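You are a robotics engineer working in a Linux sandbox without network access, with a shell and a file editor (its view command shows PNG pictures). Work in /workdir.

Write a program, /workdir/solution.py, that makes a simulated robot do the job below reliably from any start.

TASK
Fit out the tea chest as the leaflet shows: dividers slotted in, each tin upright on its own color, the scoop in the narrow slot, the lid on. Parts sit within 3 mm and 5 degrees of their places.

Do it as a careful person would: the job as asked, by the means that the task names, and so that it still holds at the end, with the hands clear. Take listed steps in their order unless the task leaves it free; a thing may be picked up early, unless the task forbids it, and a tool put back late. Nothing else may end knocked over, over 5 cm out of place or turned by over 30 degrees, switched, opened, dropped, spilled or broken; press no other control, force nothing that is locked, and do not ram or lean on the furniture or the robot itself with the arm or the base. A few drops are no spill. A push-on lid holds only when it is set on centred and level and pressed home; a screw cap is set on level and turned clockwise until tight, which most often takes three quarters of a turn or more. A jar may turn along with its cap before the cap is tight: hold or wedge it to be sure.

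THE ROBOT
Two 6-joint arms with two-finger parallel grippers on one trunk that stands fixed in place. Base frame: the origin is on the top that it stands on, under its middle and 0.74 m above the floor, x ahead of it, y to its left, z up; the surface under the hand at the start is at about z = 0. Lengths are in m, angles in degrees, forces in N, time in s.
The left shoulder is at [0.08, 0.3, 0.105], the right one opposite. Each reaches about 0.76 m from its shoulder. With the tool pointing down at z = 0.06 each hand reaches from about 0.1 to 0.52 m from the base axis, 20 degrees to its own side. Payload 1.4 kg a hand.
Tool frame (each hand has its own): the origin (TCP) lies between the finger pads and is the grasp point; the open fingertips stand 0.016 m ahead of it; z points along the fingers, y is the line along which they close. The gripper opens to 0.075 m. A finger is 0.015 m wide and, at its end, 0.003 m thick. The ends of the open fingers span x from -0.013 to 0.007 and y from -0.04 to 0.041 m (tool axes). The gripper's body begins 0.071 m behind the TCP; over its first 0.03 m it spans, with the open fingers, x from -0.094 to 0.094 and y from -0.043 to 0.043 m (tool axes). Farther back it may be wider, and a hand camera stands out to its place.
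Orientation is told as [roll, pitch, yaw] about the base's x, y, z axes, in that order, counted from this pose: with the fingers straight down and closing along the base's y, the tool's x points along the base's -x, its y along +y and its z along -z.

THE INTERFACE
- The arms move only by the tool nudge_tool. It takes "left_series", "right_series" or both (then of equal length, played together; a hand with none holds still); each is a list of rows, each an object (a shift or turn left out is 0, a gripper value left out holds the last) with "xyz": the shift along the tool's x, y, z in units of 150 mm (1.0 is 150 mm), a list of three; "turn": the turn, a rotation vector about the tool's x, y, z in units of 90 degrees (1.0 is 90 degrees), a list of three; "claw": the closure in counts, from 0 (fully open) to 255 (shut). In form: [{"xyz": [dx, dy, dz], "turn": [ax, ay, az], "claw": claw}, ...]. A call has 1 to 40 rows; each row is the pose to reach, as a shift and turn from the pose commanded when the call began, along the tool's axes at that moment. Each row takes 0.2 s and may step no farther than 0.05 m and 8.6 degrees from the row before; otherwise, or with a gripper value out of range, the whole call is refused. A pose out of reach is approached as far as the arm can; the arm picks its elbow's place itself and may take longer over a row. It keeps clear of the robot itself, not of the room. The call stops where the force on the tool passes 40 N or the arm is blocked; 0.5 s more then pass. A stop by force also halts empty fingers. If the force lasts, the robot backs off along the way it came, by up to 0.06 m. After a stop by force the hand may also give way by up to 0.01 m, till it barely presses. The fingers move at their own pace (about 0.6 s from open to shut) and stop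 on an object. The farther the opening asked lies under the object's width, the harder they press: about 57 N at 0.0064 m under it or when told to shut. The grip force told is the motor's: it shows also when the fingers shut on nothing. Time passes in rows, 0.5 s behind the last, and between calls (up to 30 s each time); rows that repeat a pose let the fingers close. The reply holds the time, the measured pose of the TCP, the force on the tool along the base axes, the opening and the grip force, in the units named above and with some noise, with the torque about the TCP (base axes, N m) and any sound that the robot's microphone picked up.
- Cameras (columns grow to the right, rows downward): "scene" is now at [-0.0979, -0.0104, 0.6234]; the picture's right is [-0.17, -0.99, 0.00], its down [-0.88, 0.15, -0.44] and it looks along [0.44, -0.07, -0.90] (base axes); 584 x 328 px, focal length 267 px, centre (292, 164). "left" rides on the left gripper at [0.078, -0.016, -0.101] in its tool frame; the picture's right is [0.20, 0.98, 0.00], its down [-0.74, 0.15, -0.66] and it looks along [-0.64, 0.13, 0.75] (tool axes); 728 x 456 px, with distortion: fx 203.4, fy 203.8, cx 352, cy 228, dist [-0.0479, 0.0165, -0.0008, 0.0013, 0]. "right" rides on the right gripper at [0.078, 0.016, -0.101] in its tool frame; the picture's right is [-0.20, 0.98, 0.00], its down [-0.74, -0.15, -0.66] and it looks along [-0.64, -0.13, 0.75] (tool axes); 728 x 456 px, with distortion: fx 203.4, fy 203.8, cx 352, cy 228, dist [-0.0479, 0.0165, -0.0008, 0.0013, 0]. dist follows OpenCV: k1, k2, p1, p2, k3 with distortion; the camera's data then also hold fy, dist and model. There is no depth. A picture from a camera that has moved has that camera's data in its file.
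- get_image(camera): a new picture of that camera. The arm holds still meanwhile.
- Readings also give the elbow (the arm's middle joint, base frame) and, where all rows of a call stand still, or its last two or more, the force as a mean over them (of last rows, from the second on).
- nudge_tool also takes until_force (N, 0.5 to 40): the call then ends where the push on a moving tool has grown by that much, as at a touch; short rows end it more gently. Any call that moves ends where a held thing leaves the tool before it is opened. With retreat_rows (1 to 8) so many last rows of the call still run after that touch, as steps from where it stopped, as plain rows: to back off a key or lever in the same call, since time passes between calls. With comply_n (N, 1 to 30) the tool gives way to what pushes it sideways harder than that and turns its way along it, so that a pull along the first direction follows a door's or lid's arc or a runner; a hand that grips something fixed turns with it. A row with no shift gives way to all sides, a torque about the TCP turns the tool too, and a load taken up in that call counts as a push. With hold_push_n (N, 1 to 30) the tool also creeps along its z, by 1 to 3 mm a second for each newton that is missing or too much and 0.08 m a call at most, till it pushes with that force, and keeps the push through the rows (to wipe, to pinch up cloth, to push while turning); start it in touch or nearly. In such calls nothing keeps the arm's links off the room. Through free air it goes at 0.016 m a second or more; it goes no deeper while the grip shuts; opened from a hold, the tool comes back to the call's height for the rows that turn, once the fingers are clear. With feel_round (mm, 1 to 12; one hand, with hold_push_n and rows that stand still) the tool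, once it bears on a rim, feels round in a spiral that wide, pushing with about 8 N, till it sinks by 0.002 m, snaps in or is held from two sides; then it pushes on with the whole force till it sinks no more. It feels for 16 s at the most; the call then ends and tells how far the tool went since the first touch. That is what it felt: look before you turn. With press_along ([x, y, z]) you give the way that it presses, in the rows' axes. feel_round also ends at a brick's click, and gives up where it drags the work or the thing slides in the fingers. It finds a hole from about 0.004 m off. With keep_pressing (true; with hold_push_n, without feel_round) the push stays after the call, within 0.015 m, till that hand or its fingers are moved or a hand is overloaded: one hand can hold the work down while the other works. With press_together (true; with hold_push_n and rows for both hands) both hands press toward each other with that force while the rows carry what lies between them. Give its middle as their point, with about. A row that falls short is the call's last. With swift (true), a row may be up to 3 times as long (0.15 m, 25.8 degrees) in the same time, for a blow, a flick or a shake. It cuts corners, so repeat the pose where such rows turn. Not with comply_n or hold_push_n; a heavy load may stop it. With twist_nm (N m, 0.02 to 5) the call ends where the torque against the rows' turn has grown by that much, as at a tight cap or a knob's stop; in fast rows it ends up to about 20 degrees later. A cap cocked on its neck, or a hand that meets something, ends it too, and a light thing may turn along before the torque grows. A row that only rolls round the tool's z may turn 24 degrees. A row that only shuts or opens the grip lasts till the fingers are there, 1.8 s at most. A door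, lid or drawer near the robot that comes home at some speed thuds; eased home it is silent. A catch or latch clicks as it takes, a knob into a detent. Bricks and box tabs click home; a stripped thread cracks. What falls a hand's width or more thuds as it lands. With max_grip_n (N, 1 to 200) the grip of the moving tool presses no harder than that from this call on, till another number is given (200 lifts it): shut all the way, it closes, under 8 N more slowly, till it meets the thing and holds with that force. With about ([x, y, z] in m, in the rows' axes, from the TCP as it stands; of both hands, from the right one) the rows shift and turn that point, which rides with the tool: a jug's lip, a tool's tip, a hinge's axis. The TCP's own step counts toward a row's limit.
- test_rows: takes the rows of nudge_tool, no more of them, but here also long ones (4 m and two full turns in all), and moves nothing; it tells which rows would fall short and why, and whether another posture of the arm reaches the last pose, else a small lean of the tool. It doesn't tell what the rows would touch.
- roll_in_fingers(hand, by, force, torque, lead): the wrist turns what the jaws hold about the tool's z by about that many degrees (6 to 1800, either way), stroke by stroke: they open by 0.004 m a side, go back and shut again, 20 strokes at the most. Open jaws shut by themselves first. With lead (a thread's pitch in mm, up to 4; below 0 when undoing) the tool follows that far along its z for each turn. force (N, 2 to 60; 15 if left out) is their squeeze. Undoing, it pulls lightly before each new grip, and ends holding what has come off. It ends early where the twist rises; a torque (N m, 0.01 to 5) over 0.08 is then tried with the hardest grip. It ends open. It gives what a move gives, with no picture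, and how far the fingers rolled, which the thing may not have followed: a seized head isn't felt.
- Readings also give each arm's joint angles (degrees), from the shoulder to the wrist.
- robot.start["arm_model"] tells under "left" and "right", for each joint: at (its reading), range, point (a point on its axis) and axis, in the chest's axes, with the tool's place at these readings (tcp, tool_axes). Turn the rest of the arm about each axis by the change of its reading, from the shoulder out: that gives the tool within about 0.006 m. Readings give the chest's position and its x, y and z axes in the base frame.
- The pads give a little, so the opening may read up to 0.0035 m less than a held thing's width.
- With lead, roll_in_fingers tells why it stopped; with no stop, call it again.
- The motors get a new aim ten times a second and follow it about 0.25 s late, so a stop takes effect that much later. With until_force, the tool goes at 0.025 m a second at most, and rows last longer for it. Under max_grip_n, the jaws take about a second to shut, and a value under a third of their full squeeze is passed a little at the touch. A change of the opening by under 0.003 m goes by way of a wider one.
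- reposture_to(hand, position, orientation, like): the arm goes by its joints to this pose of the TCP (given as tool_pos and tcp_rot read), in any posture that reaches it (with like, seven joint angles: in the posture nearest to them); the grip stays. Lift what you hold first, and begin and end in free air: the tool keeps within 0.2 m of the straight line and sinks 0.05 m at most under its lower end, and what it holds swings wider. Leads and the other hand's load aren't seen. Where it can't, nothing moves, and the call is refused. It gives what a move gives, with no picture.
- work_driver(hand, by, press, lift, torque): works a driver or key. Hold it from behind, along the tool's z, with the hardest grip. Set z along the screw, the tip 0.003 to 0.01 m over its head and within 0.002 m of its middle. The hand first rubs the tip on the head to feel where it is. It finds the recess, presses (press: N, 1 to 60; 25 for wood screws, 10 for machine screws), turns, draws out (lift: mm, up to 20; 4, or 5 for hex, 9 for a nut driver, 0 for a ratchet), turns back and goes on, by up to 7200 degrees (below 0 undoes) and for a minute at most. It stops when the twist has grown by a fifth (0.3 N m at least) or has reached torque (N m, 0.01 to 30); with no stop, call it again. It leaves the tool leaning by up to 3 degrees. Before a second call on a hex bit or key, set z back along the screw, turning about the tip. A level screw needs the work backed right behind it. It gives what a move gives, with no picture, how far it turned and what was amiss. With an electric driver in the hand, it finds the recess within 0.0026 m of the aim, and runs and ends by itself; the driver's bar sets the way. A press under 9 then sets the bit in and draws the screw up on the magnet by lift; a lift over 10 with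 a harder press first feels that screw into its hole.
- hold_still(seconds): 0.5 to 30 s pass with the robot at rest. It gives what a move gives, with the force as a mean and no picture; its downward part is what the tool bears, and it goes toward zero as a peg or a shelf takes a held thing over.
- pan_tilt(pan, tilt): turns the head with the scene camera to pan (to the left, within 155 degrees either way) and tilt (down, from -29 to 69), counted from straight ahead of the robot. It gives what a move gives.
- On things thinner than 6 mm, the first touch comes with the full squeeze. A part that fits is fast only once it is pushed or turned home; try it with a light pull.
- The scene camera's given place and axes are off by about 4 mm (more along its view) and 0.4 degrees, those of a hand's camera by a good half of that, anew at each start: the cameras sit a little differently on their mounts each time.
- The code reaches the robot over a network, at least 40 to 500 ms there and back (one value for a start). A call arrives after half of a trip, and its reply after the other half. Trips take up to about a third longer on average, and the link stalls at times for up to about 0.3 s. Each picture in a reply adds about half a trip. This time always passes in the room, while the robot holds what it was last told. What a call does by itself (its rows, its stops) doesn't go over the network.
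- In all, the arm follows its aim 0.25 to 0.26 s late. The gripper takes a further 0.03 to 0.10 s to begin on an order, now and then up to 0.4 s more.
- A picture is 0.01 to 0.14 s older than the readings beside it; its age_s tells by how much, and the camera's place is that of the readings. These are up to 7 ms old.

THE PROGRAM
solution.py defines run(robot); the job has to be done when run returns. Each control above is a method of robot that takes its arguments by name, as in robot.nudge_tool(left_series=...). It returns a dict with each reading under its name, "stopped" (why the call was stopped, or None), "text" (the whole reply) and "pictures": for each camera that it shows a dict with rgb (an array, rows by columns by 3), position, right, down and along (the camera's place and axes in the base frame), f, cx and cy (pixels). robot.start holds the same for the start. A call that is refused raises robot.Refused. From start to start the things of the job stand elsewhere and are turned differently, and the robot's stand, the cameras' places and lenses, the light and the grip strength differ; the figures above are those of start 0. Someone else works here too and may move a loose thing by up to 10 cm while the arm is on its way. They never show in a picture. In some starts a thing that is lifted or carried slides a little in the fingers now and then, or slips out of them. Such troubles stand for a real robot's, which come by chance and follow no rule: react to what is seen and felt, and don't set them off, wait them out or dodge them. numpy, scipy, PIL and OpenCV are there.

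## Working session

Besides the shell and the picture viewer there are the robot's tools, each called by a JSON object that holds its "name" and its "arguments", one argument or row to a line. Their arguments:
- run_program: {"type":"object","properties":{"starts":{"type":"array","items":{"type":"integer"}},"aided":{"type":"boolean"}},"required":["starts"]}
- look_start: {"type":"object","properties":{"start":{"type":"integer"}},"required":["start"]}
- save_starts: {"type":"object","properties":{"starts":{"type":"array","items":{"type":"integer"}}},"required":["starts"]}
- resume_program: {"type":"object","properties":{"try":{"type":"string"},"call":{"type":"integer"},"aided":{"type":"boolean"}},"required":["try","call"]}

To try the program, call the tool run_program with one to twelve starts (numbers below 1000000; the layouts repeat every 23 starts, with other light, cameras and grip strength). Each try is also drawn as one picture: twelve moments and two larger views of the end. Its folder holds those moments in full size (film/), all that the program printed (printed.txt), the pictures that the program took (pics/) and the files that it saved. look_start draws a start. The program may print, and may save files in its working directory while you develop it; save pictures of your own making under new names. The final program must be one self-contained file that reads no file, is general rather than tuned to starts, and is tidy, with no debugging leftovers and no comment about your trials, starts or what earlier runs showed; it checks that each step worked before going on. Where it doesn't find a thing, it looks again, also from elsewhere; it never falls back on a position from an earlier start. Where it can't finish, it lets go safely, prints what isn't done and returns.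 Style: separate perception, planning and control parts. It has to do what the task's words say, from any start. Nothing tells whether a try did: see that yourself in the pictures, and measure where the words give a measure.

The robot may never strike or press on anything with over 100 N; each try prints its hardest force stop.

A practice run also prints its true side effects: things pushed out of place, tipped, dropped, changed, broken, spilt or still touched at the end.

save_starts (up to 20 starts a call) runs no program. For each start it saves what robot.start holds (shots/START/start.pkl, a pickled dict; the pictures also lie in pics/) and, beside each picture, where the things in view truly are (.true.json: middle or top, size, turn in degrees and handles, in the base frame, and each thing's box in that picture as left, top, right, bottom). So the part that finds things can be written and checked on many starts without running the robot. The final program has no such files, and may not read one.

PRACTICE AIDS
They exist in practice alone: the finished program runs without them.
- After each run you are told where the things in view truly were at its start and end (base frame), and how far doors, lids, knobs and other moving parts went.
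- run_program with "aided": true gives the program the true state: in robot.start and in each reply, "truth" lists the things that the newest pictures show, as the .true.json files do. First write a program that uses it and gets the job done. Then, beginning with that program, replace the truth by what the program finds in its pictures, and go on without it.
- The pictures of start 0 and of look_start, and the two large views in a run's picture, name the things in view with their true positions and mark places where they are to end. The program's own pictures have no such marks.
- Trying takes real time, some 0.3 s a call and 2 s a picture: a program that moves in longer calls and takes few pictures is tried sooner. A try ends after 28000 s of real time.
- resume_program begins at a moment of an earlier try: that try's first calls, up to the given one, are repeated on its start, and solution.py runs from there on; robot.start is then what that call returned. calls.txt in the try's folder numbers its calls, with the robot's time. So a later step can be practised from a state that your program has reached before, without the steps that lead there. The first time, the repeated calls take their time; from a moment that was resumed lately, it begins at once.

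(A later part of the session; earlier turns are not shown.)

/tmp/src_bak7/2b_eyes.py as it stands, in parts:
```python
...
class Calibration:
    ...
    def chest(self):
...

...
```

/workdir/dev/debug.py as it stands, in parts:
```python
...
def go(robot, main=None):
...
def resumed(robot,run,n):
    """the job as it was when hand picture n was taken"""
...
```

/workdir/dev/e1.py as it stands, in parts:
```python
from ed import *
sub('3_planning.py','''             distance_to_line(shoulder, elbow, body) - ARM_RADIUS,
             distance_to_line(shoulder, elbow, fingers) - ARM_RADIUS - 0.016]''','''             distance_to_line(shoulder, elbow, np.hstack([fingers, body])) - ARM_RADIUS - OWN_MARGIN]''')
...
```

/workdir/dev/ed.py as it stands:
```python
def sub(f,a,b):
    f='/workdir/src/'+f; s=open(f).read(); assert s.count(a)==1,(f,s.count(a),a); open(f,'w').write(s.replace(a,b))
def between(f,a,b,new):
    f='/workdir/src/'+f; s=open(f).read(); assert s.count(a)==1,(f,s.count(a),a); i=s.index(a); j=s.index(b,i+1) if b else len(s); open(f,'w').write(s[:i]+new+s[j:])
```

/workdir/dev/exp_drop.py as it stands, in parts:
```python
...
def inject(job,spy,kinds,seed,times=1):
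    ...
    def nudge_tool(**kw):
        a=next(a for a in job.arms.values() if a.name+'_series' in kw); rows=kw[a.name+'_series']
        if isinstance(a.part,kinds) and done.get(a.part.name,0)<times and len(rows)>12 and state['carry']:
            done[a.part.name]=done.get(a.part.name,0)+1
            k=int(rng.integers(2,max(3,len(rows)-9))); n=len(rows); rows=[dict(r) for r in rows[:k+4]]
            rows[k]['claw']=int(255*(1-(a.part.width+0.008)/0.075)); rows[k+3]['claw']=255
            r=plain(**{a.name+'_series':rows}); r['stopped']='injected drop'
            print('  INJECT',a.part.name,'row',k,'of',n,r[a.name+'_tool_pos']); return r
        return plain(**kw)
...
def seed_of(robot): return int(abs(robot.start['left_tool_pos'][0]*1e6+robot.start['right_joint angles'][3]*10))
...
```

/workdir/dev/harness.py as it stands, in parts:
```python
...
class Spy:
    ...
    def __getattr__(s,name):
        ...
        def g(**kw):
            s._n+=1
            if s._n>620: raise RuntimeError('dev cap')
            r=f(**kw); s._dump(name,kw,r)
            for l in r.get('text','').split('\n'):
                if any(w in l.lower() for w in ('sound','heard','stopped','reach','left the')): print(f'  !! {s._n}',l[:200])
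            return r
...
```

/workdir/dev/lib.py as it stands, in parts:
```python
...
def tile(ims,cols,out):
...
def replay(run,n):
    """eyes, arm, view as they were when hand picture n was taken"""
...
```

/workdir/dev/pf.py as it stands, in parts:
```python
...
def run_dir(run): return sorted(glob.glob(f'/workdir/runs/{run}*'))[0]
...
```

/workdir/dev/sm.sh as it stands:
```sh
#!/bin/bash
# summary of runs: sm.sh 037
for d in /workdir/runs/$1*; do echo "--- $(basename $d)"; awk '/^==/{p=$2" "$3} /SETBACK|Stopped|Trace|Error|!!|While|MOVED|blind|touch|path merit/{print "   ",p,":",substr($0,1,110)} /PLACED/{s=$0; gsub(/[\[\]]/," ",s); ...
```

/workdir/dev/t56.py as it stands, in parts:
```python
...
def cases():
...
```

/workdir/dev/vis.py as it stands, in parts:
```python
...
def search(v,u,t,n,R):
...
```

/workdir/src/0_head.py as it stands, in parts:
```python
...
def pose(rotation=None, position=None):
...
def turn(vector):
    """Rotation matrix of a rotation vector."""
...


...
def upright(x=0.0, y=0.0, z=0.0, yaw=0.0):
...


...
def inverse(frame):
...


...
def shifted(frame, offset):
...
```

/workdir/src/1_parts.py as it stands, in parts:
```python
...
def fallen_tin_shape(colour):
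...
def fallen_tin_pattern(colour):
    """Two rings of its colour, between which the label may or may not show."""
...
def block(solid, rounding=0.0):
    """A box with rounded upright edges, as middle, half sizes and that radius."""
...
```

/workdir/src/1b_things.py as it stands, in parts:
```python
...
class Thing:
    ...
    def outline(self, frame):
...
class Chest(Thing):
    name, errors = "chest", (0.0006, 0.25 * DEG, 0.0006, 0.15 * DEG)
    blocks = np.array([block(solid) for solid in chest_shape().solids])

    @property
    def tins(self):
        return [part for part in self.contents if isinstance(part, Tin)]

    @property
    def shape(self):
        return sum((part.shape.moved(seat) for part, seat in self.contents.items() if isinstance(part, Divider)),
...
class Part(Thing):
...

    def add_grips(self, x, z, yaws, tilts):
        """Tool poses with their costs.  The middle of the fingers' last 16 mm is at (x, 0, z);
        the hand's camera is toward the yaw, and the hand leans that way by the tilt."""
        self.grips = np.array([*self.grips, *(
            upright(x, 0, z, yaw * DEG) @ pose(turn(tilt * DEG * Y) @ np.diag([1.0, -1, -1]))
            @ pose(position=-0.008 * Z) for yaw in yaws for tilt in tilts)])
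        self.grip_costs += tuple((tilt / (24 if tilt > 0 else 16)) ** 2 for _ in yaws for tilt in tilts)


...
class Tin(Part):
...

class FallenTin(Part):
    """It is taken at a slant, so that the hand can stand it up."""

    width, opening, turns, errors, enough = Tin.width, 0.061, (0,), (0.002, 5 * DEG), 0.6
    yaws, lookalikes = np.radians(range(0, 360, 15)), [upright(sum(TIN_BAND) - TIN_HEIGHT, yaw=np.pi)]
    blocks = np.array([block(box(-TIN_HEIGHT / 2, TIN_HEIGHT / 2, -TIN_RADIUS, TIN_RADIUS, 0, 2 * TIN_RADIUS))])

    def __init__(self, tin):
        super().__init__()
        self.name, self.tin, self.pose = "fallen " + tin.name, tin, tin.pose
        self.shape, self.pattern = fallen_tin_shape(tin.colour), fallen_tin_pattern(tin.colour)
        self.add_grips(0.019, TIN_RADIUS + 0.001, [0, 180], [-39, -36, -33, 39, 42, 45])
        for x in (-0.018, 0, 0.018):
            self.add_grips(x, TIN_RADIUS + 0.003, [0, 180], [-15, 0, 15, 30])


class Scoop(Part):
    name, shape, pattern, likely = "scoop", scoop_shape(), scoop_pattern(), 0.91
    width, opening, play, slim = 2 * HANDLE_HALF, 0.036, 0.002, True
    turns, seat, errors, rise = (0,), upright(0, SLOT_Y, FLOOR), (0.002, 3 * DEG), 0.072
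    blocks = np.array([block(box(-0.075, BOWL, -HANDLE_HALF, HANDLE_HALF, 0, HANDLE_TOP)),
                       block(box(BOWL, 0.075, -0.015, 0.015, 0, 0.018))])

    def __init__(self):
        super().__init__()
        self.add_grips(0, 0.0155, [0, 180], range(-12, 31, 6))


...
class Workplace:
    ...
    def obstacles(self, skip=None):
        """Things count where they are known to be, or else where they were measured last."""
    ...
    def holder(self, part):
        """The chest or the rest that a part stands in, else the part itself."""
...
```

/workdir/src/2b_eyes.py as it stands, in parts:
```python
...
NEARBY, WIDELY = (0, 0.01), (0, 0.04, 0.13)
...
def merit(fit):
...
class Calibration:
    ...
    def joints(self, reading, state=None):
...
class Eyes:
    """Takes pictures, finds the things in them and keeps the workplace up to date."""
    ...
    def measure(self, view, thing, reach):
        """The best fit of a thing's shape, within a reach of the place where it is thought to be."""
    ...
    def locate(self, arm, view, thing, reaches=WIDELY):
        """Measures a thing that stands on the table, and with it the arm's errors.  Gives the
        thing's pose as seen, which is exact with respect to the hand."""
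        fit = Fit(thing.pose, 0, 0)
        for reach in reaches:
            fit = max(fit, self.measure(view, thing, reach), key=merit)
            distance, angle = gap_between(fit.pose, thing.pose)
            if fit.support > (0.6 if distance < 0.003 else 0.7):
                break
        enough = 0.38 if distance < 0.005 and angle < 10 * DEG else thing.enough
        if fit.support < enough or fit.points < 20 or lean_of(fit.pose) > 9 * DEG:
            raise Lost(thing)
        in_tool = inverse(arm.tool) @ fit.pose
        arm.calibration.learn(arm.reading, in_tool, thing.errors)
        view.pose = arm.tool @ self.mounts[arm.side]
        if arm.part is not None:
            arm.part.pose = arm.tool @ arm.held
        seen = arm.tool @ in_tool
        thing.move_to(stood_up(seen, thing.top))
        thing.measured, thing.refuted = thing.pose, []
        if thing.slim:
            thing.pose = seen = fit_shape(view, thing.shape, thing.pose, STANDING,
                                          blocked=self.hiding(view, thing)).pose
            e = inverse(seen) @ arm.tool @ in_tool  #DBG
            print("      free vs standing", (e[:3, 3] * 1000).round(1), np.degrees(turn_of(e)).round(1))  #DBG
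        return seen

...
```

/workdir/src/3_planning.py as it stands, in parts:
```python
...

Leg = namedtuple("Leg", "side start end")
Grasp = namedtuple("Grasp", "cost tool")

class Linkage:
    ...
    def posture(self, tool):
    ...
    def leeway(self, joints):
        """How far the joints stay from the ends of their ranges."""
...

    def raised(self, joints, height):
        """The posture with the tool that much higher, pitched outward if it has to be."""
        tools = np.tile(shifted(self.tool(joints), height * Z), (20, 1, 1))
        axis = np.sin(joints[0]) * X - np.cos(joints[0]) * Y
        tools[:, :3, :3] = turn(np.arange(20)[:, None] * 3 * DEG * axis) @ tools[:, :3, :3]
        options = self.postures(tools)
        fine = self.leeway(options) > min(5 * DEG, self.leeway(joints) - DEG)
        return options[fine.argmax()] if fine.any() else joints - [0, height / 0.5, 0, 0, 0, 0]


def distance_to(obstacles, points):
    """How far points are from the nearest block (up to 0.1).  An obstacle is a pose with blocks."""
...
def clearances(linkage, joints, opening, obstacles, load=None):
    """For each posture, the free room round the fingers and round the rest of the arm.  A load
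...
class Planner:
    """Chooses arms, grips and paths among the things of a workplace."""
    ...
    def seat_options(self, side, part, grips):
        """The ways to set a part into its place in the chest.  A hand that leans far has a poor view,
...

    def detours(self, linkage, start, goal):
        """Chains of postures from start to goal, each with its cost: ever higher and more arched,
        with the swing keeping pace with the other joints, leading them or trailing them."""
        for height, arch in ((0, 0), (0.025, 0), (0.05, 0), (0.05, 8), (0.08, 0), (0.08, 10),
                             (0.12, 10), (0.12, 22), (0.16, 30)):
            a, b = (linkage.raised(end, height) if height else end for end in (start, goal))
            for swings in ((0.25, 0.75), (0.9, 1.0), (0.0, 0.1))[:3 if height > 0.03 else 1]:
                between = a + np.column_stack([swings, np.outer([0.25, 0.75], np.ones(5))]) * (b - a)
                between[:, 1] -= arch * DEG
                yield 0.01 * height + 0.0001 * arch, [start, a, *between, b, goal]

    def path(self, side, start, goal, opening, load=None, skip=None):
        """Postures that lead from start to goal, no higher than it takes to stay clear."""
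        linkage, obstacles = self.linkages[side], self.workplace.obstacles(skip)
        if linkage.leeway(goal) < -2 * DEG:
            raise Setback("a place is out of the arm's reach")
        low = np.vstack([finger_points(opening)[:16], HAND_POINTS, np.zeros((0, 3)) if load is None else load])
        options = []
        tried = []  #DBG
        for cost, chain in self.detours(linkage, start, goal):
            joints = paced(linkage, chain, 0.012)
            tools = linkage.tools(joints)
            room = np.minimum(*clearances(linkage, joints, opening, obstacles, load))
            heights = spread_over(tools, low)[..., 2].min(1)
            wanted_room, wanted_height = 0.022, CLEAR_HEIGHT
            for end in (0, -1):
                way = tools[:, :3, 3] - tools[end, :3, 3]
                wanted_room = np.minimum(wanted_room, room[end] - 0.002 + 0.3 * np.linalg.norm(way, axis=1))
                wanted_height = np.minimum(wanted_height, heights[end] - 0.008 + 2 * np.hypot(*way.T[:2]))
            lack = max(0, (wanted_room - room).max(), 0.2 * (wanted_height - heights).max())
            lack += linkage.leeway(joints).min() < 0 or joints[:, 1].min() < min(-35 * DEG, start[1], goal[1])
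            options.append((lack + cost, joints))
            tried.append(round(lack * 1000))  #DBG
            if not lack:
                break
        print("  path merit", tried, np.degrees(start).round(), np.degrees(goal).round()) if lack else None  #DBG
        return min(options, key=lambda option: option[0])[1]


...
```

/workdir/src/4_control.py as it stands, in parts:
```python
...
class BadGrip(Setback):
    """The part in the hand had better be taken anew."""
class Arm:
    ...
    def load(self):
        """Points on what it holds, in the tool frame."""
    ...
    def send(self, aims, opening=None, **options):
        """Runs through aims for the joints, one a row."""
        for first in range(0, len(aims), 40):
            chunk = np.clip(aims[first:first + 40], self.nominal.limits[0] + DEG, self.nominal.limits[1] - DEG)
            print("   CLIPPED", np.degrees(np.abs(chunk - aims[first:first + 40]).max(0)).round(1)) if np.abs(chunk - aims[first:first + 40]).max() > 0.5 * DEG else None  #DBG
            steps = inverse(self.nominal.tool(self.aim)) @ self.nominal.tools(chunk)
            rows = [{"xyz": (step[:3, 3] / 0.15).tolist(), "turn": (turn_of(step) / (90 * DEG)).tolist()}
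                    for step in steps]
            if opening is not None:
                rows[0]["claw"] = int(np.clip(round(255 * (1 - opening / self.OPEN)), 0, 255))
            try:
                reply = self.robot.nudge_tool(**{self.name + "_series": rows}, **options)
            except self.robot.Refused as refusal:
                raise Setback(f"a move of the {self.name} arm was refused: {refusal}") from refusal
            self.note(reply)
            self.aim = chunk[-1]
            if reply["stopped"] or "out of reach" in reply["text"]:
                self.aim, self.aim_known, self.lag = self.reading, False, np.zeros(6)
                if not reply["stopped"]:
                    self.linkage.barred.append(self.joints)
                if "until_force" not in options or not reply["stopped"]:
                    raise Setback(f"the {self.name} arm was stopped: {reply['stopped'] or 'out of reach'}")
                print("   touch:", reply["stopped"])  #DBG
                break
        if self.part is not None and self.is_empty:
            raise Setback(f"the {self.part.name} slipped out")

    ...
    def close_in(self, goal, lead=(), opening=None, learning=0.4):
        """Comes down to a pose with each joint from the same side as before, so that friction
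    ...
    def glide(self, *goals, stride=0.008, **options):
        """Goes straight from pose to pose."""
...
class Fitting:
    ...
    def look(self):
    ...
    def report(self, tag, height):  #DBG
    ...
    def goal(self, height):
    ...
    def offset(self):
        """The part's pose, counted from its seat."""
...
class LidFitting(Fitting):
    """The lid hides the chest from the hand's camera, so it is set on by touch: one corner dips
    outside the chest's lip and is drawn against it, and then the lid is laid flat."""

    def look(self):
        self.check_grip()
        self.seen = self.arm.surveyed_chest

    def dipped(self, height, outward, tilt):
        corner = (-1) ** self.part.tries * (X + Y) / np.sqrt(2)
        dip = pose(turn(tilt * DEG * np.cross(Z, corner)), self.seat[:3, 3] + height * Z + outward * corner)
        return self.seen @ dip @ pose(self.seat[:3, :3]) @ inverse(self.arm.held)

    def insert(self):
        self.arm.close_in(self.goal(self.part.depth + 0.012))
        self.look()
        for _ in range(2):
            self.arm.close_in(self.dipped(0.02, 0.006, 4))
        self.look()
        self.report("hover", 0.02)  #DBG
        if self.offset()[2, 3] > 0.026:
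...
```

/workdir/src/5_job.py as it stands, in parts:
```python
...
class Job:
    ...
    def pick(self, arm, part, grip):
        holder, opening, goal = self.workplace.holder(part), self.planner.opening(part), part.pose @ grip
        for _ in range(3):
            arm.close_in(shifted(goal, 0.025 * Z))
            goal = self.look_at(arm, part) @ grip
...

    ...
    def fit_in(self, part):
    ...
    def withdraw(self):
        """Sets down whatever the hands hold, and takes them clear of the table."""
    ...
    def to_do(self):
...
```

```bash
cd /workdir/dev; cat > /tmp/e.py <<'EOF'
from ed import *
sub('1b_things.py','''    name, errors = "chest", (0.0006, 0.25 * DEG, 0.0006, 0.15 * DEG)
''','''    name, errors, enough = "chest", (0.0006, 0.25 * DEG, 0.0006, 0.15 * DEG), 0.45
''')
sub('2b_eyes.py','''        thing's pose as seen, which is exact with respect to the hand."""
        fit = Fit(thing.pose, 0, 0)
        for reach in reaches:
            fit = max(fit, self.measure(view, thing, reach), key=merit)
''','''        thing's pose as seen, which is exact with respect to the hand.  A thing that is only sought
        nearby has just been measured, so a new place has to fit clearly better."""
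        fit, doubt = Fit(thing.pose, 0, 0), 1.4 if reaches == NEARBY else 1
        for reach in reaches:
            option = self.measure(view, thing, reach)
            fit = option if merit(option) > doubt * merit(fit) else fit
''')
sub('3_planning.py','''    def raised(self, joints, height):
        """The posture with the tool that much higher, pitched outward if it has to be."""
        tools = np.tile(shifted(self.tool(joints), height * Z), (20, 1, 1))
        axis = np.sin(joints[0]) * X - np.cos(joints[0]) * Y
''','''    def raised(self, joints, height, outward=0.0):
        """The posture with the tool that much higher and farther out, pitched outward if it has to be."""
        axis = np.sin(joints[0]) * X - np.cos(joints[0]) * Y
        tools = np.tile(shifted(self.tool(joints), height * Z + outward * np.cross(Z, axis)), (20, 1, 1))
''')
between('3_planning.py','    def detours(','    def path(','''    def detours(self, linkage, start, goal):
        """Chains of postures from start to goal, each with its cost: ever higher, more arched or farther
        from the arm's foot, with the swing keeping pace with the other joints, leading them or trailing them."""
        for height, arch, outward in DETOURS:
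            a, b = (linkage.raised(end, height, outward * (end[1] < 0)) if height else end for end in (start, goal))
            for swings in ((0.25, 0.75), (0.9, 1.0), (0.0, 0.1))[:3 if height > 0.03 else 1]:
                between = a + np.column_stack([swings, np.outer([0.25, 0.75], np.ones(5))]) * (b - a)
                between[:, 1] -= arch * DEG
                yield 0.01 * (height + outward) + 0.0001 * arch, [start, a, *between, b, goal]

''')
sub('3_planning.py','''
Leg = namedtuple(''','''# Of ways round obstacles: how much higher, arched by how many degrees, and how much farther out.
DETOURS = [(0, 0, 0), (0.025, 0, 0), (0.05, 0, 0), (0.05, 8, 0), (0.08, 0, 0), (0.08, 10, 0), (0.12, 10, 0),
           (0.12, 22, 0), (0.16, 30, 0), (0.005, 0, 0.035), (0.035, 0, 0.04), (0.01, 0, 0.07), (0.05, 0, 0.09)]

Leg = namedtuple(''')
sub('4_control.py','''        """Runs through aims for the joints, one a row."""
''','''        """Runs through aims for the joints, one a row."""
        if self.nominal.leeway(np.array(aims)).min() < -4 * DEG:
            self.linkage.barred.append(self.joints)
            raise BadGrip(f"a place is out of the {self.name} arm's reach")
''')
between('4_control.py','    def dipped(',None,'''    def dipped(self, corner, height, outward, tilt):
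        dip = pose(turn(tilt * DEG * np.cross(Z, corner)), self.seat[:3, 3] + height * Z + outward * corner)
        return self.seen @ dip @ pose(self.seat[:3, :3]) @ inverse(self.arm.held)

    def choose_corner(self):
        """Of the corners that the arm can dip with ease, each is tried in turn."""
        linkage, ways = self.arm.linkage, [turn(yaw * DEG * Z) @ X for yaw in (45, 225, 135, 315)]
        leeways = [linkage.leeway(linkage.posture(self.dipped(way, *self.POISED))) for way in ways]
        easy = [way for way, leeway in zip(ways, leeways) if leeway >= min(10 * DEG, max(leeways))]
        print("   corners", np.degrees(leeways).round())  #DBG
        return easy[self.part.tries % len(easy)]

    def insert(self):
        self.arm.close_in(self.goal(self.part.depth + 0.012))
        self.look()
        corner = self.choose_corner()
        for _ in range(2):
            self.arm.close_in(self.dipped(corner, *self.POISED))
        self.look()
        self.report("hover", 0.02)  #DBG
        if self.offset()[2, 3] > self.POISED[0] + 0.006:
            raise BadGrip("the lid doesn't go over the tins")
        for stage in self.STAGES:
            self.arm.glide(self.dipped(corner, *stage), stride=0.002)
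            self.report("stage", 0)  #DBG
''')
sub('4_control.py','''    outside the chest's lip and is drawn against it, and then the lid is laid flat."""
''','''    outside the chest's lip and is drawn against it, and then the lid is laid flat."""

    POISED = (0.02, 0.006, 4)      # height, shift toward that corner, and tilt in degrees
    STAGES = [(0.0095, 0.006, 4), (0.0095, -0.0055, 4.5), (0.002, -0.0055, 0), (-0.003, -0.002, 0)]
''')
EOF
PYTHONPATH=.:$PYTHONPATH python3 /tmp/e.py; cat > t70.py <<'EOF'
from lib import *
import time
eyes,arm,v=replay('047_start204',289)
w=eyes.workplace
P=Planner(w,{s:a.linkage for s,a in eyes.arms.items()},lambda p:True)
for a,b in (([-43,42,52,65,-9,-23],[66,-39,125,70,4,8]),([66,-39,126,69,4,8],[-17,-29,120,82,-23,-72])):
    t=time.time(); j=P.path(-1,np.radians(a),np.radians(b),arm.width,arm.load,arm.part)
    r=clearances(arm.linkage,j,arm.width,w.obstacles(arm.part),arm.load); print(len(j),(r[0]*1000).round(),(r[1].min()*1000).round(),time.time()-t)
t=w.tins[0]; load=t.outline(inverse(t.grips[3])); w.lid.pose=None; w.lid.measured=None
for a,b in (([57,-8,116,71,-1,-3],[3,-33,123,84,0,36]),([98,-19,124,76,1,-37],[-28,-36,125,84,-3,111])):
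    j=P.path(-1,np.radians(a),np.radians(b),0.047,load,t)
    r=clearances(arm.linkage,j,0.047,w.obstacles(t),load); print(len(j),(r[0]*1000).round(),(r[1]*1000).round())
eyes,arm,v=replay('047_start200',346)
seat=w.lid.seat
tool=Planner(eyes.workplace,{s:a.linkage for s,a in eyes.arms.items()},lambda p:True).seat_options(arm.side,arm.part,inverse(arm.held)[None])[0].tool
f=LidFitting(arm,eyes,eyes.workplace.chest,inverse(eyes.workplace.chest.pose)@tool@arm.held); f.seen=arm.surveyed_chest
c=f.choose_corner(); print(c)
for st in (f.POISED,*f.STAGES): print(np.degrees(arm.linkage.posture(f.dipped(c,*st))).round())
print(np.degrees(arm.linkage.posture(f.goal(0.041))).round())
EOF
python3 t70.py
```

```text
64 [ 35.  36.  36.  37.  40.  42.  43.  47.  52.  59.  66.  72.  77.  82.  88.  93.  99. 100. 100. 100. 100. 100. 100. 100. 100. 100. 100. 100. 100. 100. 100. 100. 100. 100. 100. 100. 100. 100. 100.
 100. 100. 100.  88.  86.  70.  69.  68.  67.  66.  65.  64.  63.  62.  61.  59.  59.  58.  56.  48.  44.  36.  27.  19.  15.] 22.0 1.4196276664733887
37 [15. 19. 27. 36. 45. 46. 47. 41. 36. 31. 28. 25. 23. 23. 24. 25. 28. 32. 36. 40. 44. 48. 47. 48. 48. 48. 48. 48. 48. 48. 48. 47. 41. 35. 28. 21. 17.] 21.0 0.6265714168548584
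  path merit [17, 1000, 1000, 1000, 1000, 1000, 1000, 1000, 1000, 1000, 1000, 1000, 1000, 1000, 1000, 1000, 1000, 1000, 1000, 1000, 1000, 1000, 1000, 10, 3, 3, 3, 5, 3, 3, 3] [ 57.  -8. 116.  71.  -1.  -3.] [  3. -33. 123.  84.   0.  36.]
28 [ 63.  68. 100. 100. 100. 100. 100. 100. 100.  96.  86.  82.  76.  70.  64.  59.  54.  51.  49.  47.  48.  47.  48.  41.  33.  26.  18.  15.] [50. 54. 61. 65. 65. 65. 65. 65. 59. 53. 50. 50. 50. 51. 51. 52. 53. 54. 54. 55. 56. 58. 59. 54. 49. 44. 39. 37.]
  path merit [19, 1010, 1003, 1003, 1003, 1003, 1003, 1003, 1000, 1000, 1000, 1000, 1000, 1000, 1000, 1000, 1000, 1000, 1000, 1000, 1000, 1000, 1000, 12, 13, 12, 13, 35, 42, 43, 43] [ 98. -19. 124.  76.   1. -37.] [-28. -36. 125.  84.  -3. 111.]
55 [53. 53. 47. 40. 33. 28. 40. 46. 53. 57. 65. 76. 77. 70. 63. 56. 49. 43. 38. 32. 26. 23. 22. 21. 21. 21. 21. 21. 22. 22. 22. 23. 23. 25. 26. 28. 30. 30. 31. 33. 34. 35. 37. 39. 40. 42. 44. 47. 49.
 52. 44. 36. 28. 20. 16.] [38. 35. 28. 22. 16. 10. 21. 27. 34. 39. 49. 55. 53. 51. 49. 47. 45. 43. 42. 41. 40. 39. 39. 39. 39. 39. 40. 41. 42. 44. 43. 42. 42. 40. 36. 37. 43. 53. 65. 65. 65. 65. 65. 65. 65. 65. 65. 65. 65.
 65. 65. 65. 65. 65. 63.]
   corners [-13.  33.  22.  22.]
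[-0.707 -0.707  0.   ]
[55. 32. 64. 56.  6. 13.]
[55. 32. 67. 54.  6. 13.]
[55. 34. 63. 54.  6. 13.]
[55. 42. 52. 63.  6. 13.]
[55. 40. 56. 61.  6. 13.]
[55. 44. 39. 74.  6. 13.]
```

```bash
cd /workdir/runs; for s in 200 204 196 188; do grep -B3 "^== lid" 047_start$s/trace.txt | cut -c1-90; done; cd ../dev; cat > exp_lid.py <<'EOF'
"""practice only: resumes at the lid step; the first survey is made wrong"""
from lib import *
import lib, debug
CASES=json.load(open('/workdir/dev/cases.json'))
def which(robot):
    for run,n,*rest in CASES:
        _,side,p=pickle.load(open(f'{run_dir(run)}/ov/{n:03d}.pkl','rb'))
        q=robot.start['pictures'].get('left' if side>0 else 'right')
        if q is not None and np.linalg.norm(np.array(q['position'])-p['position'])<0.003: return run,n,rest
    raise RuntimeError('no case')
def main(robot):
    run,n,(bias,)=which(robot); print('CASE',run,n,bias)
    job,arm=debug.resumed(robot,run,n); w=job.workplace
    arm.part=None
    s0=Eyes.survey; done=[]
    def survey(self,arm,view):
        s0(self,arm,view)
        if not done: done.append(1); arm.survey=arm.survey[0],arm.survey[1]@upright(*bias[:2],0,bias[2]*DEG); print('  INJECT bias',bias)
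    Eyes.survey=survey
    try: job.fit_in(w.lid)
    except Setback as e: print('Stopped',e)
    job.withdraw(); print('to do',[p.name for p in job.to_do()])
EOF
cat > ../solution.py <<'EOF'
import sys; sys.path.insert(0,'/workdir/dev')
import debug, exp_lid
def run(robot): debug.go(robot, exp_lid.main)
EOF
cat pf.py
```

```text
    [299] purple tin within sup 0.84 n 59 [ 0.72 -0.01  0.13] [-0.1 -0.  -0. ]
    [299] yellow tin within sup 0.82 n 62 [-0.15  0.24 -0.3 ] [ 0.1 -0.2  0. ]
  PLACED [ 0.05 -0.88  0.02] [-0.09  0.06 -0.7 ]
== lid
    [270] purple tin within sup 0.66 n 50 [-1.    1.42  0.26] [-0.  -0.1 -0. ]
    [270] yellow tin within sup 0.69 n 54 [ 0.42 -0.45 -0.04] [-0.2  0.1 -0. ]
  PLACED [ 1.12  0.42 -0.02] [ 0.04  0.04 -0.3 ]
== lid
    [261] purple tin within sup 0.85 n 54 [-0.53 -0.66  0.14] [0. 0. 0.]
    [261] yellow tin within sup 0.00 n 0 [-0.5   0.5  -0.45] [-0.1  0.3 -0. ]
  PLACED [ 0.08  0.96 -0.05] [-0.    0.03 -0.82]
== lid
    [314] purple tin within sup 0.90 n 62 [-0.73 -0.71  0.33] [-0.1  0.1 -0. ]
    [314] yellow tin within sup 0.86 n 66 [-0.42 -1.22 -0.21] [-0.1  0.3 -0. ]
  PLACED [-0.64  0.8  -0.07] [ 0.11 -0.04 -0.52]
== lid
import glob,os
def run_dir(run): return sorted(glob.glob(f'/workdir/runs/{run}*'))[0]
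def names(run): return sorted(int(os.path.basename(f)[:-4]) for f in glob.glob(run_dir(run)+'/ov/*.pkl'))
def pic_file(run,n):
    fs=[f for f in glob.glob(run_dir(run)+'/pics/*.png') if 'scene' not in f and not os.path.basename(f).startswith('000_')]
    fs.sort(key=lambda f:int(os.path.basename(f).split('_')[0]))
    return fs[names(run).index(int(n))]
```

```bash
cd /workdir/dev; echo '[["047_start200",299,[0,0,0]],["047_start204",270,[0.008,0.004,0]],["047_start196",261,[0.002,-0.008,1]],["047_start188",314,[-0.004,0.0,4]]]' > cases.json; sed -n '299p;300p' ../runs/047_start200/calls.txt | cut -c1-150
```

```text
299 754.0 s get_image
300 763.4 s nudge_tool
```

{"name": "resume_program", "arguments": {
  "try": "047_start200",
  "call": 299
}}

```text
start 200: the program ran to its end; ended at 843 s after 32 calls; force stops 0; side effects: none; picture: runs/048_start200/film.png
truly, at the start (base frame, m): tea chest middle [0.353, 0.109, 0.023], turned 10.0 degrees; long divider middle [0.277, -0.175, 0.027], turned -90.0 degrees; short divider middle [0.241, -0.175, 0.027], turned -90.0 degrees; short divider middle [0.205, -0.174, 0.027], turned -90.0 degrees; red tea tin middle [0.161, 0.308, 0.03], turned -136.0 degrees; green tea tin middle [0.5, 0.485, 0.03], turned 81.0 degrees; blue tea tin middle [0.247, -0.043, 0.03], turned 175.0 degrees; yellow tea tin middle [0.381, 0.473, 0.03], turned 109.0 degrees; purple tea tin middle [0.256, 0.354, 0.03], turned 104.0 degrees; black tea tin middle [0.456, 0.365, 0.03], turned -43.0 degrees; tea scoop middle [0.36, 0.314, 0.009], turned 85.0 degrees; tea chest lid middle [0.41, -0.14, 0.032], turned 83.0 degrees; candelabra arm middle [0.349, -0.516, 0.051], turned 0.0 degrees; divider rest middle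 [0.241, -0.175, 0.01], turned -90.0 degrees; candelabra arm middle [0.349, -0.563, 0.051], turned 0.0 degrees; leaflet middle [0.619, 0.12, 0.133], turned -90.0 degrees
truly, at the end (base frame, m): tea chest middle [0.354, 0.101, 0.023], turned 10.0 degrees; long divider middle [0.35, 0.122, 0.027], turned 10.0 degrees; short divider middle [0.323, 0.117, 0.027], turned -80.0 degrees; short divider middle [0.378, 0.127, 0.027], turned -80.0 degrees; red tea tin middle [0.289, 0.14, 0.038], turned 172.0 degrees; green tea tin middle [0.345, 0.151, 0.038], turned 30.0 degrees; blue tea tin middle [0.401, 0.161, 0.038], turned -146.0 degrees; yellow tea tin middle [0.299, 0.084, 0.038], turned 13.0 degrees; purple tea tin middle [0.356, 0.094, 0.038], turned -51.0 degrees; black tea tin middle [0.412, 0.105, 0.038], turned -95.0 degrees; tea scoop middle [0.365, 0.042, 0.017], turned 9.0 degrees; tea chest lid middle [0.355, 0.102, 0.07], turned -170.0 degrees
```

```bash
cd /workdir/dev; cat > t71.py <<'EOF'
from lib import *
import os,re
tot=0
for d in sorted(glob.glob('/workdir/runs/0[2-4]*')):
    if not os.path.exists(d+'/trace.txt') or not os.path.exists(d+'/log.pkl'): continue
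    tr=open(d+'/trace.txt').read().split('\n'); tot+=sum('width' in l for l in tr)
    hits=[i for i,l in enumerate(tr) if 'SETBACK' in l and ('left the tool' in l or 'slipped out' in l)]
    if not hits: continue
    try: L=load(d)
    except Exception as e: continue
    for i in hits:
        part=[l for l in tr[:i] if l.startswith('==')][-1:]; k=sum('width' in l for l in tr[:i])
        m=re.search(r'!! (\d+)',tr[i-1]); z=''
        if m:
            e=[x for x in L if x[0]==int(m.group(1)) and x[1]!='note'][0]; h='left' if 'left_series' in e[2] else 'right'
            z=(len(e[2][h+'_series']),re.search(r'row \d+',tr[i-1]).group(0),e[3][h+'_tool_pos'],e[3]['time_s'])
        print(d[-12:],part,'pick',k,z,'| prev:',tr[i-2][:24] if m else tr[i-1][:24])
print(tot)
EOF
python3 t71.py
```

```text
s/020_start9 [] pick 3  | prev:   width 0.0226 held vs p
/037_start76 ['== lid'] pick 18 (8, 'row 8', [0.4267, -0.2988, 0.1048], 1197.5) | prev:   width 0.0228 held vs p
/038_start81 ['== red tin'] pick 6 (8, 'row 8', [0.399, 0.3906, 0.1058], 337.2) | prev:   width 0.0454 held vs p
/038_start81 ['== red tin'] pick 7 (8, 'row 8', [0.4024, 0.392, 0.1032], 355.1) | prev:   width 0.0454 held vs p
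/038_start88 ['== yellow tin'] pick 10 (25, 'row 15', [0.3694, 0.0772, 0.1747], 642.4) | prev:   !! 270 heard: thud
044_start190 ['== black tin'] pick 8 (18, 'row 7', [0.2925, -0.0622, 0.1564], 394.6) | prev:   seat [ 17.  -3. 119.  
044_start193 ['== green tin'] pick 6 (8, 'row 8', [0.3721, 0.4251, 0.106], 463.5) | prev:   width 0.0454 held vs p
046_start185 ['== green tin'] pick 3 (20, 'row 7', [0.4922, 0.3315, 0.1412], 185.7) | prev:   path merit [13, 5, 5, 
046_start185 ['== purple tin'] pick 7 (8, 'row 8', [0.2224, 0.4272, 0.1035], 1572.8) | prev:   width 0.0454 held vs p
047_start197 ['== blue tin'] pick 4 (25, 'row 9', [0.2216, -0.022, 0.1678], 316.9) | prev:   seat [  5.  16.  99.  
047_start202 ['== yellow tin'] pick 9  | prev:   width 0.0454 held vs p
047_start206 ['== yellow tin'] pick 11 (18, 'row 8', [0.2888, -0.1856, 0.1507], 541.5) | prev:   seat [ -2.   2. 115.  
881
```

```bash
cd /workdir/dev; cat t66.py; cat > /tmp/e.py <<'EOF'
from ed import *
between('1b_things.py','class FallenTin(','class Scoop(','''class FallenTin(Part):
    """It is taken at a slant, so that the hand can stand it up.  Where there is no room for that,
    it is first carried into the open, by its ends if need be."""

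    width, opening, turns, errors, enough = Tin.width, 0.073, (0,), (0.002, 5 * DEG), 0.6
    yaws, lookalikes = np.radians(range(0, 360, 15)), [upright(sum(TIN_BAND) - TIN_HEIGHT, yaw=np.pi)]
    blocks = np.array([block(box(-TIN_HEIGHT / 2, TIN_HEIGHT / 2, -TIN_RADIUS, TIN_RADIUS, 0, 2 * TIN_RADIUS))])

    def __init__(self, tin):
        super().__init__()
        self.name, self.tin, self.pose = "fallen " + tin.name, tin, tin.pose
        self.shape, self.pattern = fallen_tin_shape(tin.colour), fallen_tin_pattern(tin.colour)
        self.add_grips(0.019, TIN_RADIUS + 0.001, [0, 180], [-39, -36, -33, 39, 42, 45])
        self.add_grips(0, TIN_RADIUS + 0.003, [0, 90, 180, 270], [-30, -15, 0, 15, 30, 45])

    def width_at(self, grip):
        return TIN_HEIGHT if abs(grip[0, 1]) > 0.7 else Tin.width


''')
sub('1b_things.py','''    def add_grips(self, x, z''','''    def width_at(self, grip):
        return self.width

    def add_grips(self, x, z''')
sub('5_job.py','''        holder, opening, goal = self.workplace.holder(part), self.planner.opening(part), part.pose @ grip
''','''        holder, opening, goal = self.workplace.holder(part), self.planner.opening(part), part.pose @ grip
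        part.width = part.width_at(grip)
''')
EOF
PYTHONPATH=.:$PYTHONPATH python3 /tmp/e.py
```

```text
"""feasibility of standing up fallen tins"""
from lib import *
import io,contextlib,time
from multiprocessing import Pool
def one(i):
    rng=np.random.default_rng(i); w=Workplace(); fill_truth(w,all_things(i%23)); P=Planner(w,{s:Linkage(s) for s in (1,-1)},lambda p:True)
    if any(t.pose is None for t in (w.chest,*w.tins)): return f'{i} ?'
    k=rng.integers(6)
    for part in w.parts[:3+k]:
        w.rest.contents.pop(part,None); w.chest.contents[part]=part.seat
    w.chest.move_to(w.chest.pose); tin=w.tins[k]; f=tin.fallen=FallenTin(tin)
    for _ in range(200):
        p=tin.pose[:2,3]+rng.uniform(0,0.7)*(w.chest.pose[:2,3]-tin.pose[:2,3])+rng.normal(size=2)*0.03
        f.pose=upright(*p,0,rng.uniform(0,2*np.pi)); room=distance_to(w.obstacles(f)+TRUNK,f.outline(f.pose)).min()
        if room>0.0: break
    out=f'{i} at {p.round(2)} yaw {yaw_of(f.pose)/DEG:4.0f} room {room*1000:3.0f}'; t0=time.time()
    for _ in range(3):
        s=io.StringIO()
        try:
            with contextlib.redirect_stdout(s): leg=P.next_leg(f)
        except Setback: return out+' FAIL'
        g=inverse(f.pose)@leg.start
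        out+=' | '+('L' if leg.side>0 else 'R')+('*' if leg.end is not None else ' ')+f'{float(s.getvalue().split()[-1]):4.1f} tilt {np.degrees(np.arcsin(-leg.start[2,0])):3.0f}'
        if leg.end is None: break
        f.pose=leg.end@inverse(g)
    tin.fallen=None
    with contextlib.redirect_stdout(s): leg=P.next_leg(tin,leg.side,inverse(g)@LYING)
    return out+f' then {"relay" if leg.end is not None else "seat"} {s.getvalue().split()[-1]}  {time.time()-t0:.0f}s'
if __name__=='__main__':
    with Pool(2) as p: print('\n'.join(p.map(one,range(40))))
```

```bash
cd /workdir/dev; python3 - <<'EOF'
s=open('t66.py').read()
s=s.replace("""    out=f'{i} at""","""    if i%2:
        for _ in range(80):
            q=f.pose@upright(0,0.003)
            if distance_to(w.obstacles(f)+TRUNK,f.outline(q)).min()<0.0005: break
            f.pose=q
        p=f.pose[:2,3]; room=distance_to(w.obstacles(f)+TRUNK,f.outline(f.pose)).min()
    out=f'{i} at""").replace("+f'{float(s.getvalue()","+('e' if f.width_at(g)>0.05 else ' ')+f'{float(s.getvalue()").replace("range(40)","range(46)")
open('t66.py','w').write(s)
EOF
(python3 t66.py > /tmp/t66.out 2>&1 &) ; cat >> exp_drop.py <<'EOF'
def whole(robot):
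    """the whole job, with one tin dropped and the first survey for the lid made wrong"""
    job=Job(robot); w=job.workplace; rng=np.random.default_rng(seed_of(robot))
    victim=w.tins[int(rng.integers(6))]
    class Kind(type):
        def __instancecheck__(c,x): return x is victim
    inject(job,robot,Kind('K',(),{}),seed_of(robot))
    a=rng.uniform(0,2*np.pi); bias=(0.008*np.cos(a),0.008*np.sin(a),rng.normal()*2)
    s0=Eyes.survey; done=[]
    def survey(self,arm,view):
        s0(self,arm,view)
        if not done: done.append(1); arm.survey=arm.survey[0],arm.survey[1]@upright(*bias[:2],0,bias[2]*DEG); print('  INJECT bias',np.round(bias,3))
    Eyes.survey=survey
    job.run()
EOF
sed -i 's/k=int(rng.integers(2,max(3,len(rows)-9)))/k=int(rng.integers(3,max(4,min(12,len(rows)-9))))/' exp_drop.py
sed -i 's/SETBACK|Stopped/INJECT|SETBACK|Stopped/; s/|MOVED|blind/|blind/' sm.sh
cat > ../solution.py <<'EOF'
import sys; sys.path.insert(0,'/workdir/dev')
import debug, exp_drop
def run(robot): debug.go(robot, exp_drop.whole)
EOF
sleep 420; cat /tmp/t66.out
```

```text
0 at [0.41 0.1 ] yaw  -67 room  30 | L*e11.8 tilt  15 | R   8.7 tilt  42 then relay 6.54  19s
1 at [0.13 0.24] yaw  119 room   1 FAIL
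2 at [ 0.37 -0.14] yaw   99 room   3 | L   8.6 tilt  42 then relay 7.11  22s
3 at [0.23 0.23] yaw   34 room 100 | L*e11.3 tilt  -0 | L   8.6 tilt  42 then relay 6.53  24s
4 at [0.18 0.16] yaw  -46 room   9 | L*e11.5 tilt  -0 | R   8.7 tilt  42 then relay 7.2  24s
5 at [0.35 0.12] yaw -115 room   1 | L* 11.4 tilt  -0 | L   8.6 tilt  42 then relay 6.54  18s
6 at [0.36 0.02] yaw   19 room  46 | L* 11.2 tilt  -0 | R   8.7 tilt  42 then relay 6.46  17s
7 at [0.36 0.5 ] yaw   -2 room 100 | L*e12.0 tilt  -0 | L   9.2 tilt  42 then seat 7.6  13s
8 at [0.39 0.28] yaw   39 room 100 | L*e11.5 tilt  -0 | L   8.8 tilt  42 then relay 6.71  20s
9 at [0.3  0.32] yaw -102 room   1 | L* 11.8 tilt  -0 | R   8.6 tilt  42 then relay 6.53  25s
10 at [0.41 0.2 ] yaw -175 room   6 | L*e11.8 tilt  -0 | L   8.7 tilt  42 then relay 6.61  13s
11 at [0.26 0.04] yaw -119 room   1 | R  11.1 tilt  42 then relay 6.42  15s
12 at [0.41 0.33] yaw  169 room  58 | L   8.8 tilt  42 then relay 6.61  7s
13 at [-0.04 -0.09] yaw   89 room  17 | R*e11.7 tilt  -0 | R   8.8 tilt  42 then seat 5.98  13s
14 at [ 0.22 -0.14] yaw  168 room  48 | L   8.9 tilt  42 then relay 6.52  13s
15 at [ 0.38 -0.42] yaw  165 room  16 | R   8.6 tilt  42 then relay 7.39  9s
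16 at [0.46 0.32] yaw -136 room  28 | L* 11.5 tilt  15 | L   8.6 tilt  42 then relay 6.8  17s
17 at [0.43 0.23] yaw   77 room   1 | L* 11.3 tilt  -0 | L   8.6 tilt  42 then relay 6.66  17s
18 at [0.36 0.17] yaw  -11 room  16 | L*e11.3 tilt  -0 | R   8.6 tilt  42 then seat 7.74  13s
19 at [ 0.2  -0.07] yaw  112 room   1 | L* 11.5 tilt  15 | L   8.5 tilt  42 then relay 6.52  25s
20 at [ 0.38 -0.1 ] yaw  147 room 100 | L   8.6 tilt  42 then relay 13.56  11s
21 at [0.41 0.13] yaw -133 room   2 | L*e13.9 tilt  15 | R   8.6 tilt  42 then relay 6.55  21s
22 at [ 0.12 -0.17] yaw  165 room  13 | L*e11.9 tilt  15 | R   8.5 tilt  42 then seat 7.5  13s
23 at [0.26 0.12] yaw   23 room   1 | L* 11.4 tilt  -0 | L   8.5 tilt  42 then relay 6.45  18s
24 at [0.21 0.24] yaw -157 room  20 | L* 11.4 tilt  -0 | L   8.8 tilt  42 then relay 7.05  18s
25 at [ 0.12 -0.21] yaw  127 room   2 | L*e13.5 tilt  30 | R   8.7 tilt  42 then relay 6.39  14s
26 at [0.42 0.16] yaw  -67 room 100 | L*e11.1 tilt  -0 | R   8.6 tilt  42 then relay 6.39  17s
27 at [0.17 0.11] yaw  -25 room   2 | L* 11.1 tilt  -0 | R   8.5 tilt  42 then relay 6.77  20s
28 at [0.19 0.16] yaw  -24 room  16 | L*e11.5 tilt  -0 | L   8.5 tilt  42 then relay 6.34  16s
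29 at [0.2  0.18] yaw   47 room  35 | L*e11.3 tilt  -0 | L   8.7 tilt  42 then relay 6.6  21s
30 at [0.4  0.07] yaw -140 room   2 | R* 16.1 tilt  15 | R   8.5 tilt  42 then seat 7.04  15s
31 at [0.59 0.23] yaw -116 room 100 | L  13.1 tilt -36 then relay 7.05  9s
32 at [0.26 0.33] yaw -113 room  17 | L* 11.3 tilt  -0 | L   8.8 tilt  42 then seat 7.43  16s
33 at [0.14 0.37] yaw  144 room   2 FAIL
34 at [0.21 0.01] yaw  140 room  50 | L*e11.2 tilt  -0 | R   8.5 tilt  42 then relay 6.42  22s
35 at [0.23 0.32] yaw  -34 room   2 | L*e14.1 tilt  15 | L   8.9 tilt  42 then relay 6.51  14s
36 at [ 0.35 -0.08] yaw -114 room  11 | R* 11.7 tilt  15 | R   8.8 tilt  42 then seat 7.24  12s
37 at [ 0.11 -0.19] yaw  115 room   2 FAIL
38 at [0.45 0.03] yaw  -24 room  15 | R*e13.1 tilt  30 | R   9.0 tilt  42 then seat 6.41  14s
39 at [0.48 0.28] yaw -157 room   1 | L* 14.1 tilt  30 | L   8.6 tilt  42 then seat 6.63  13s
40 at [0.39 0.12] yaw  -81 room  50 | R   8.8 tilt  42 then relay 6.38  8s
41 at [0.41 0.16] yaw  122 room   1 | L   8.9 tilt  42 then seat 6.83  6s
42 at [0.33 0.09] yaw   34 room  34 | L*e11.2 tilt  -0 | L   8.5 tilt  42 then relay 6.55  21s
43 at [ 0.43 -0.5 ] yaw -149 room   2 | R*e13.4 tilt  30 | R   8.6 tilt  42 then relay 6.36  14s
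44 at [0.39 0.4 ] yaw   58 room  55 | L* 11.3 tilt  -0 | R   8.6 tilt  42 then relay 7.11  17s
45 at [ 0.28 -0.17] yaw -176 room   3 | R*e11.1 tilt  -0 | L   8.6 tilt  42 then relay 7.12  15s
```

```bash
cd /workdir/dev; sed -i 's/s._n>620/s._n>640/' harness.py
```

```text
(no output)
```

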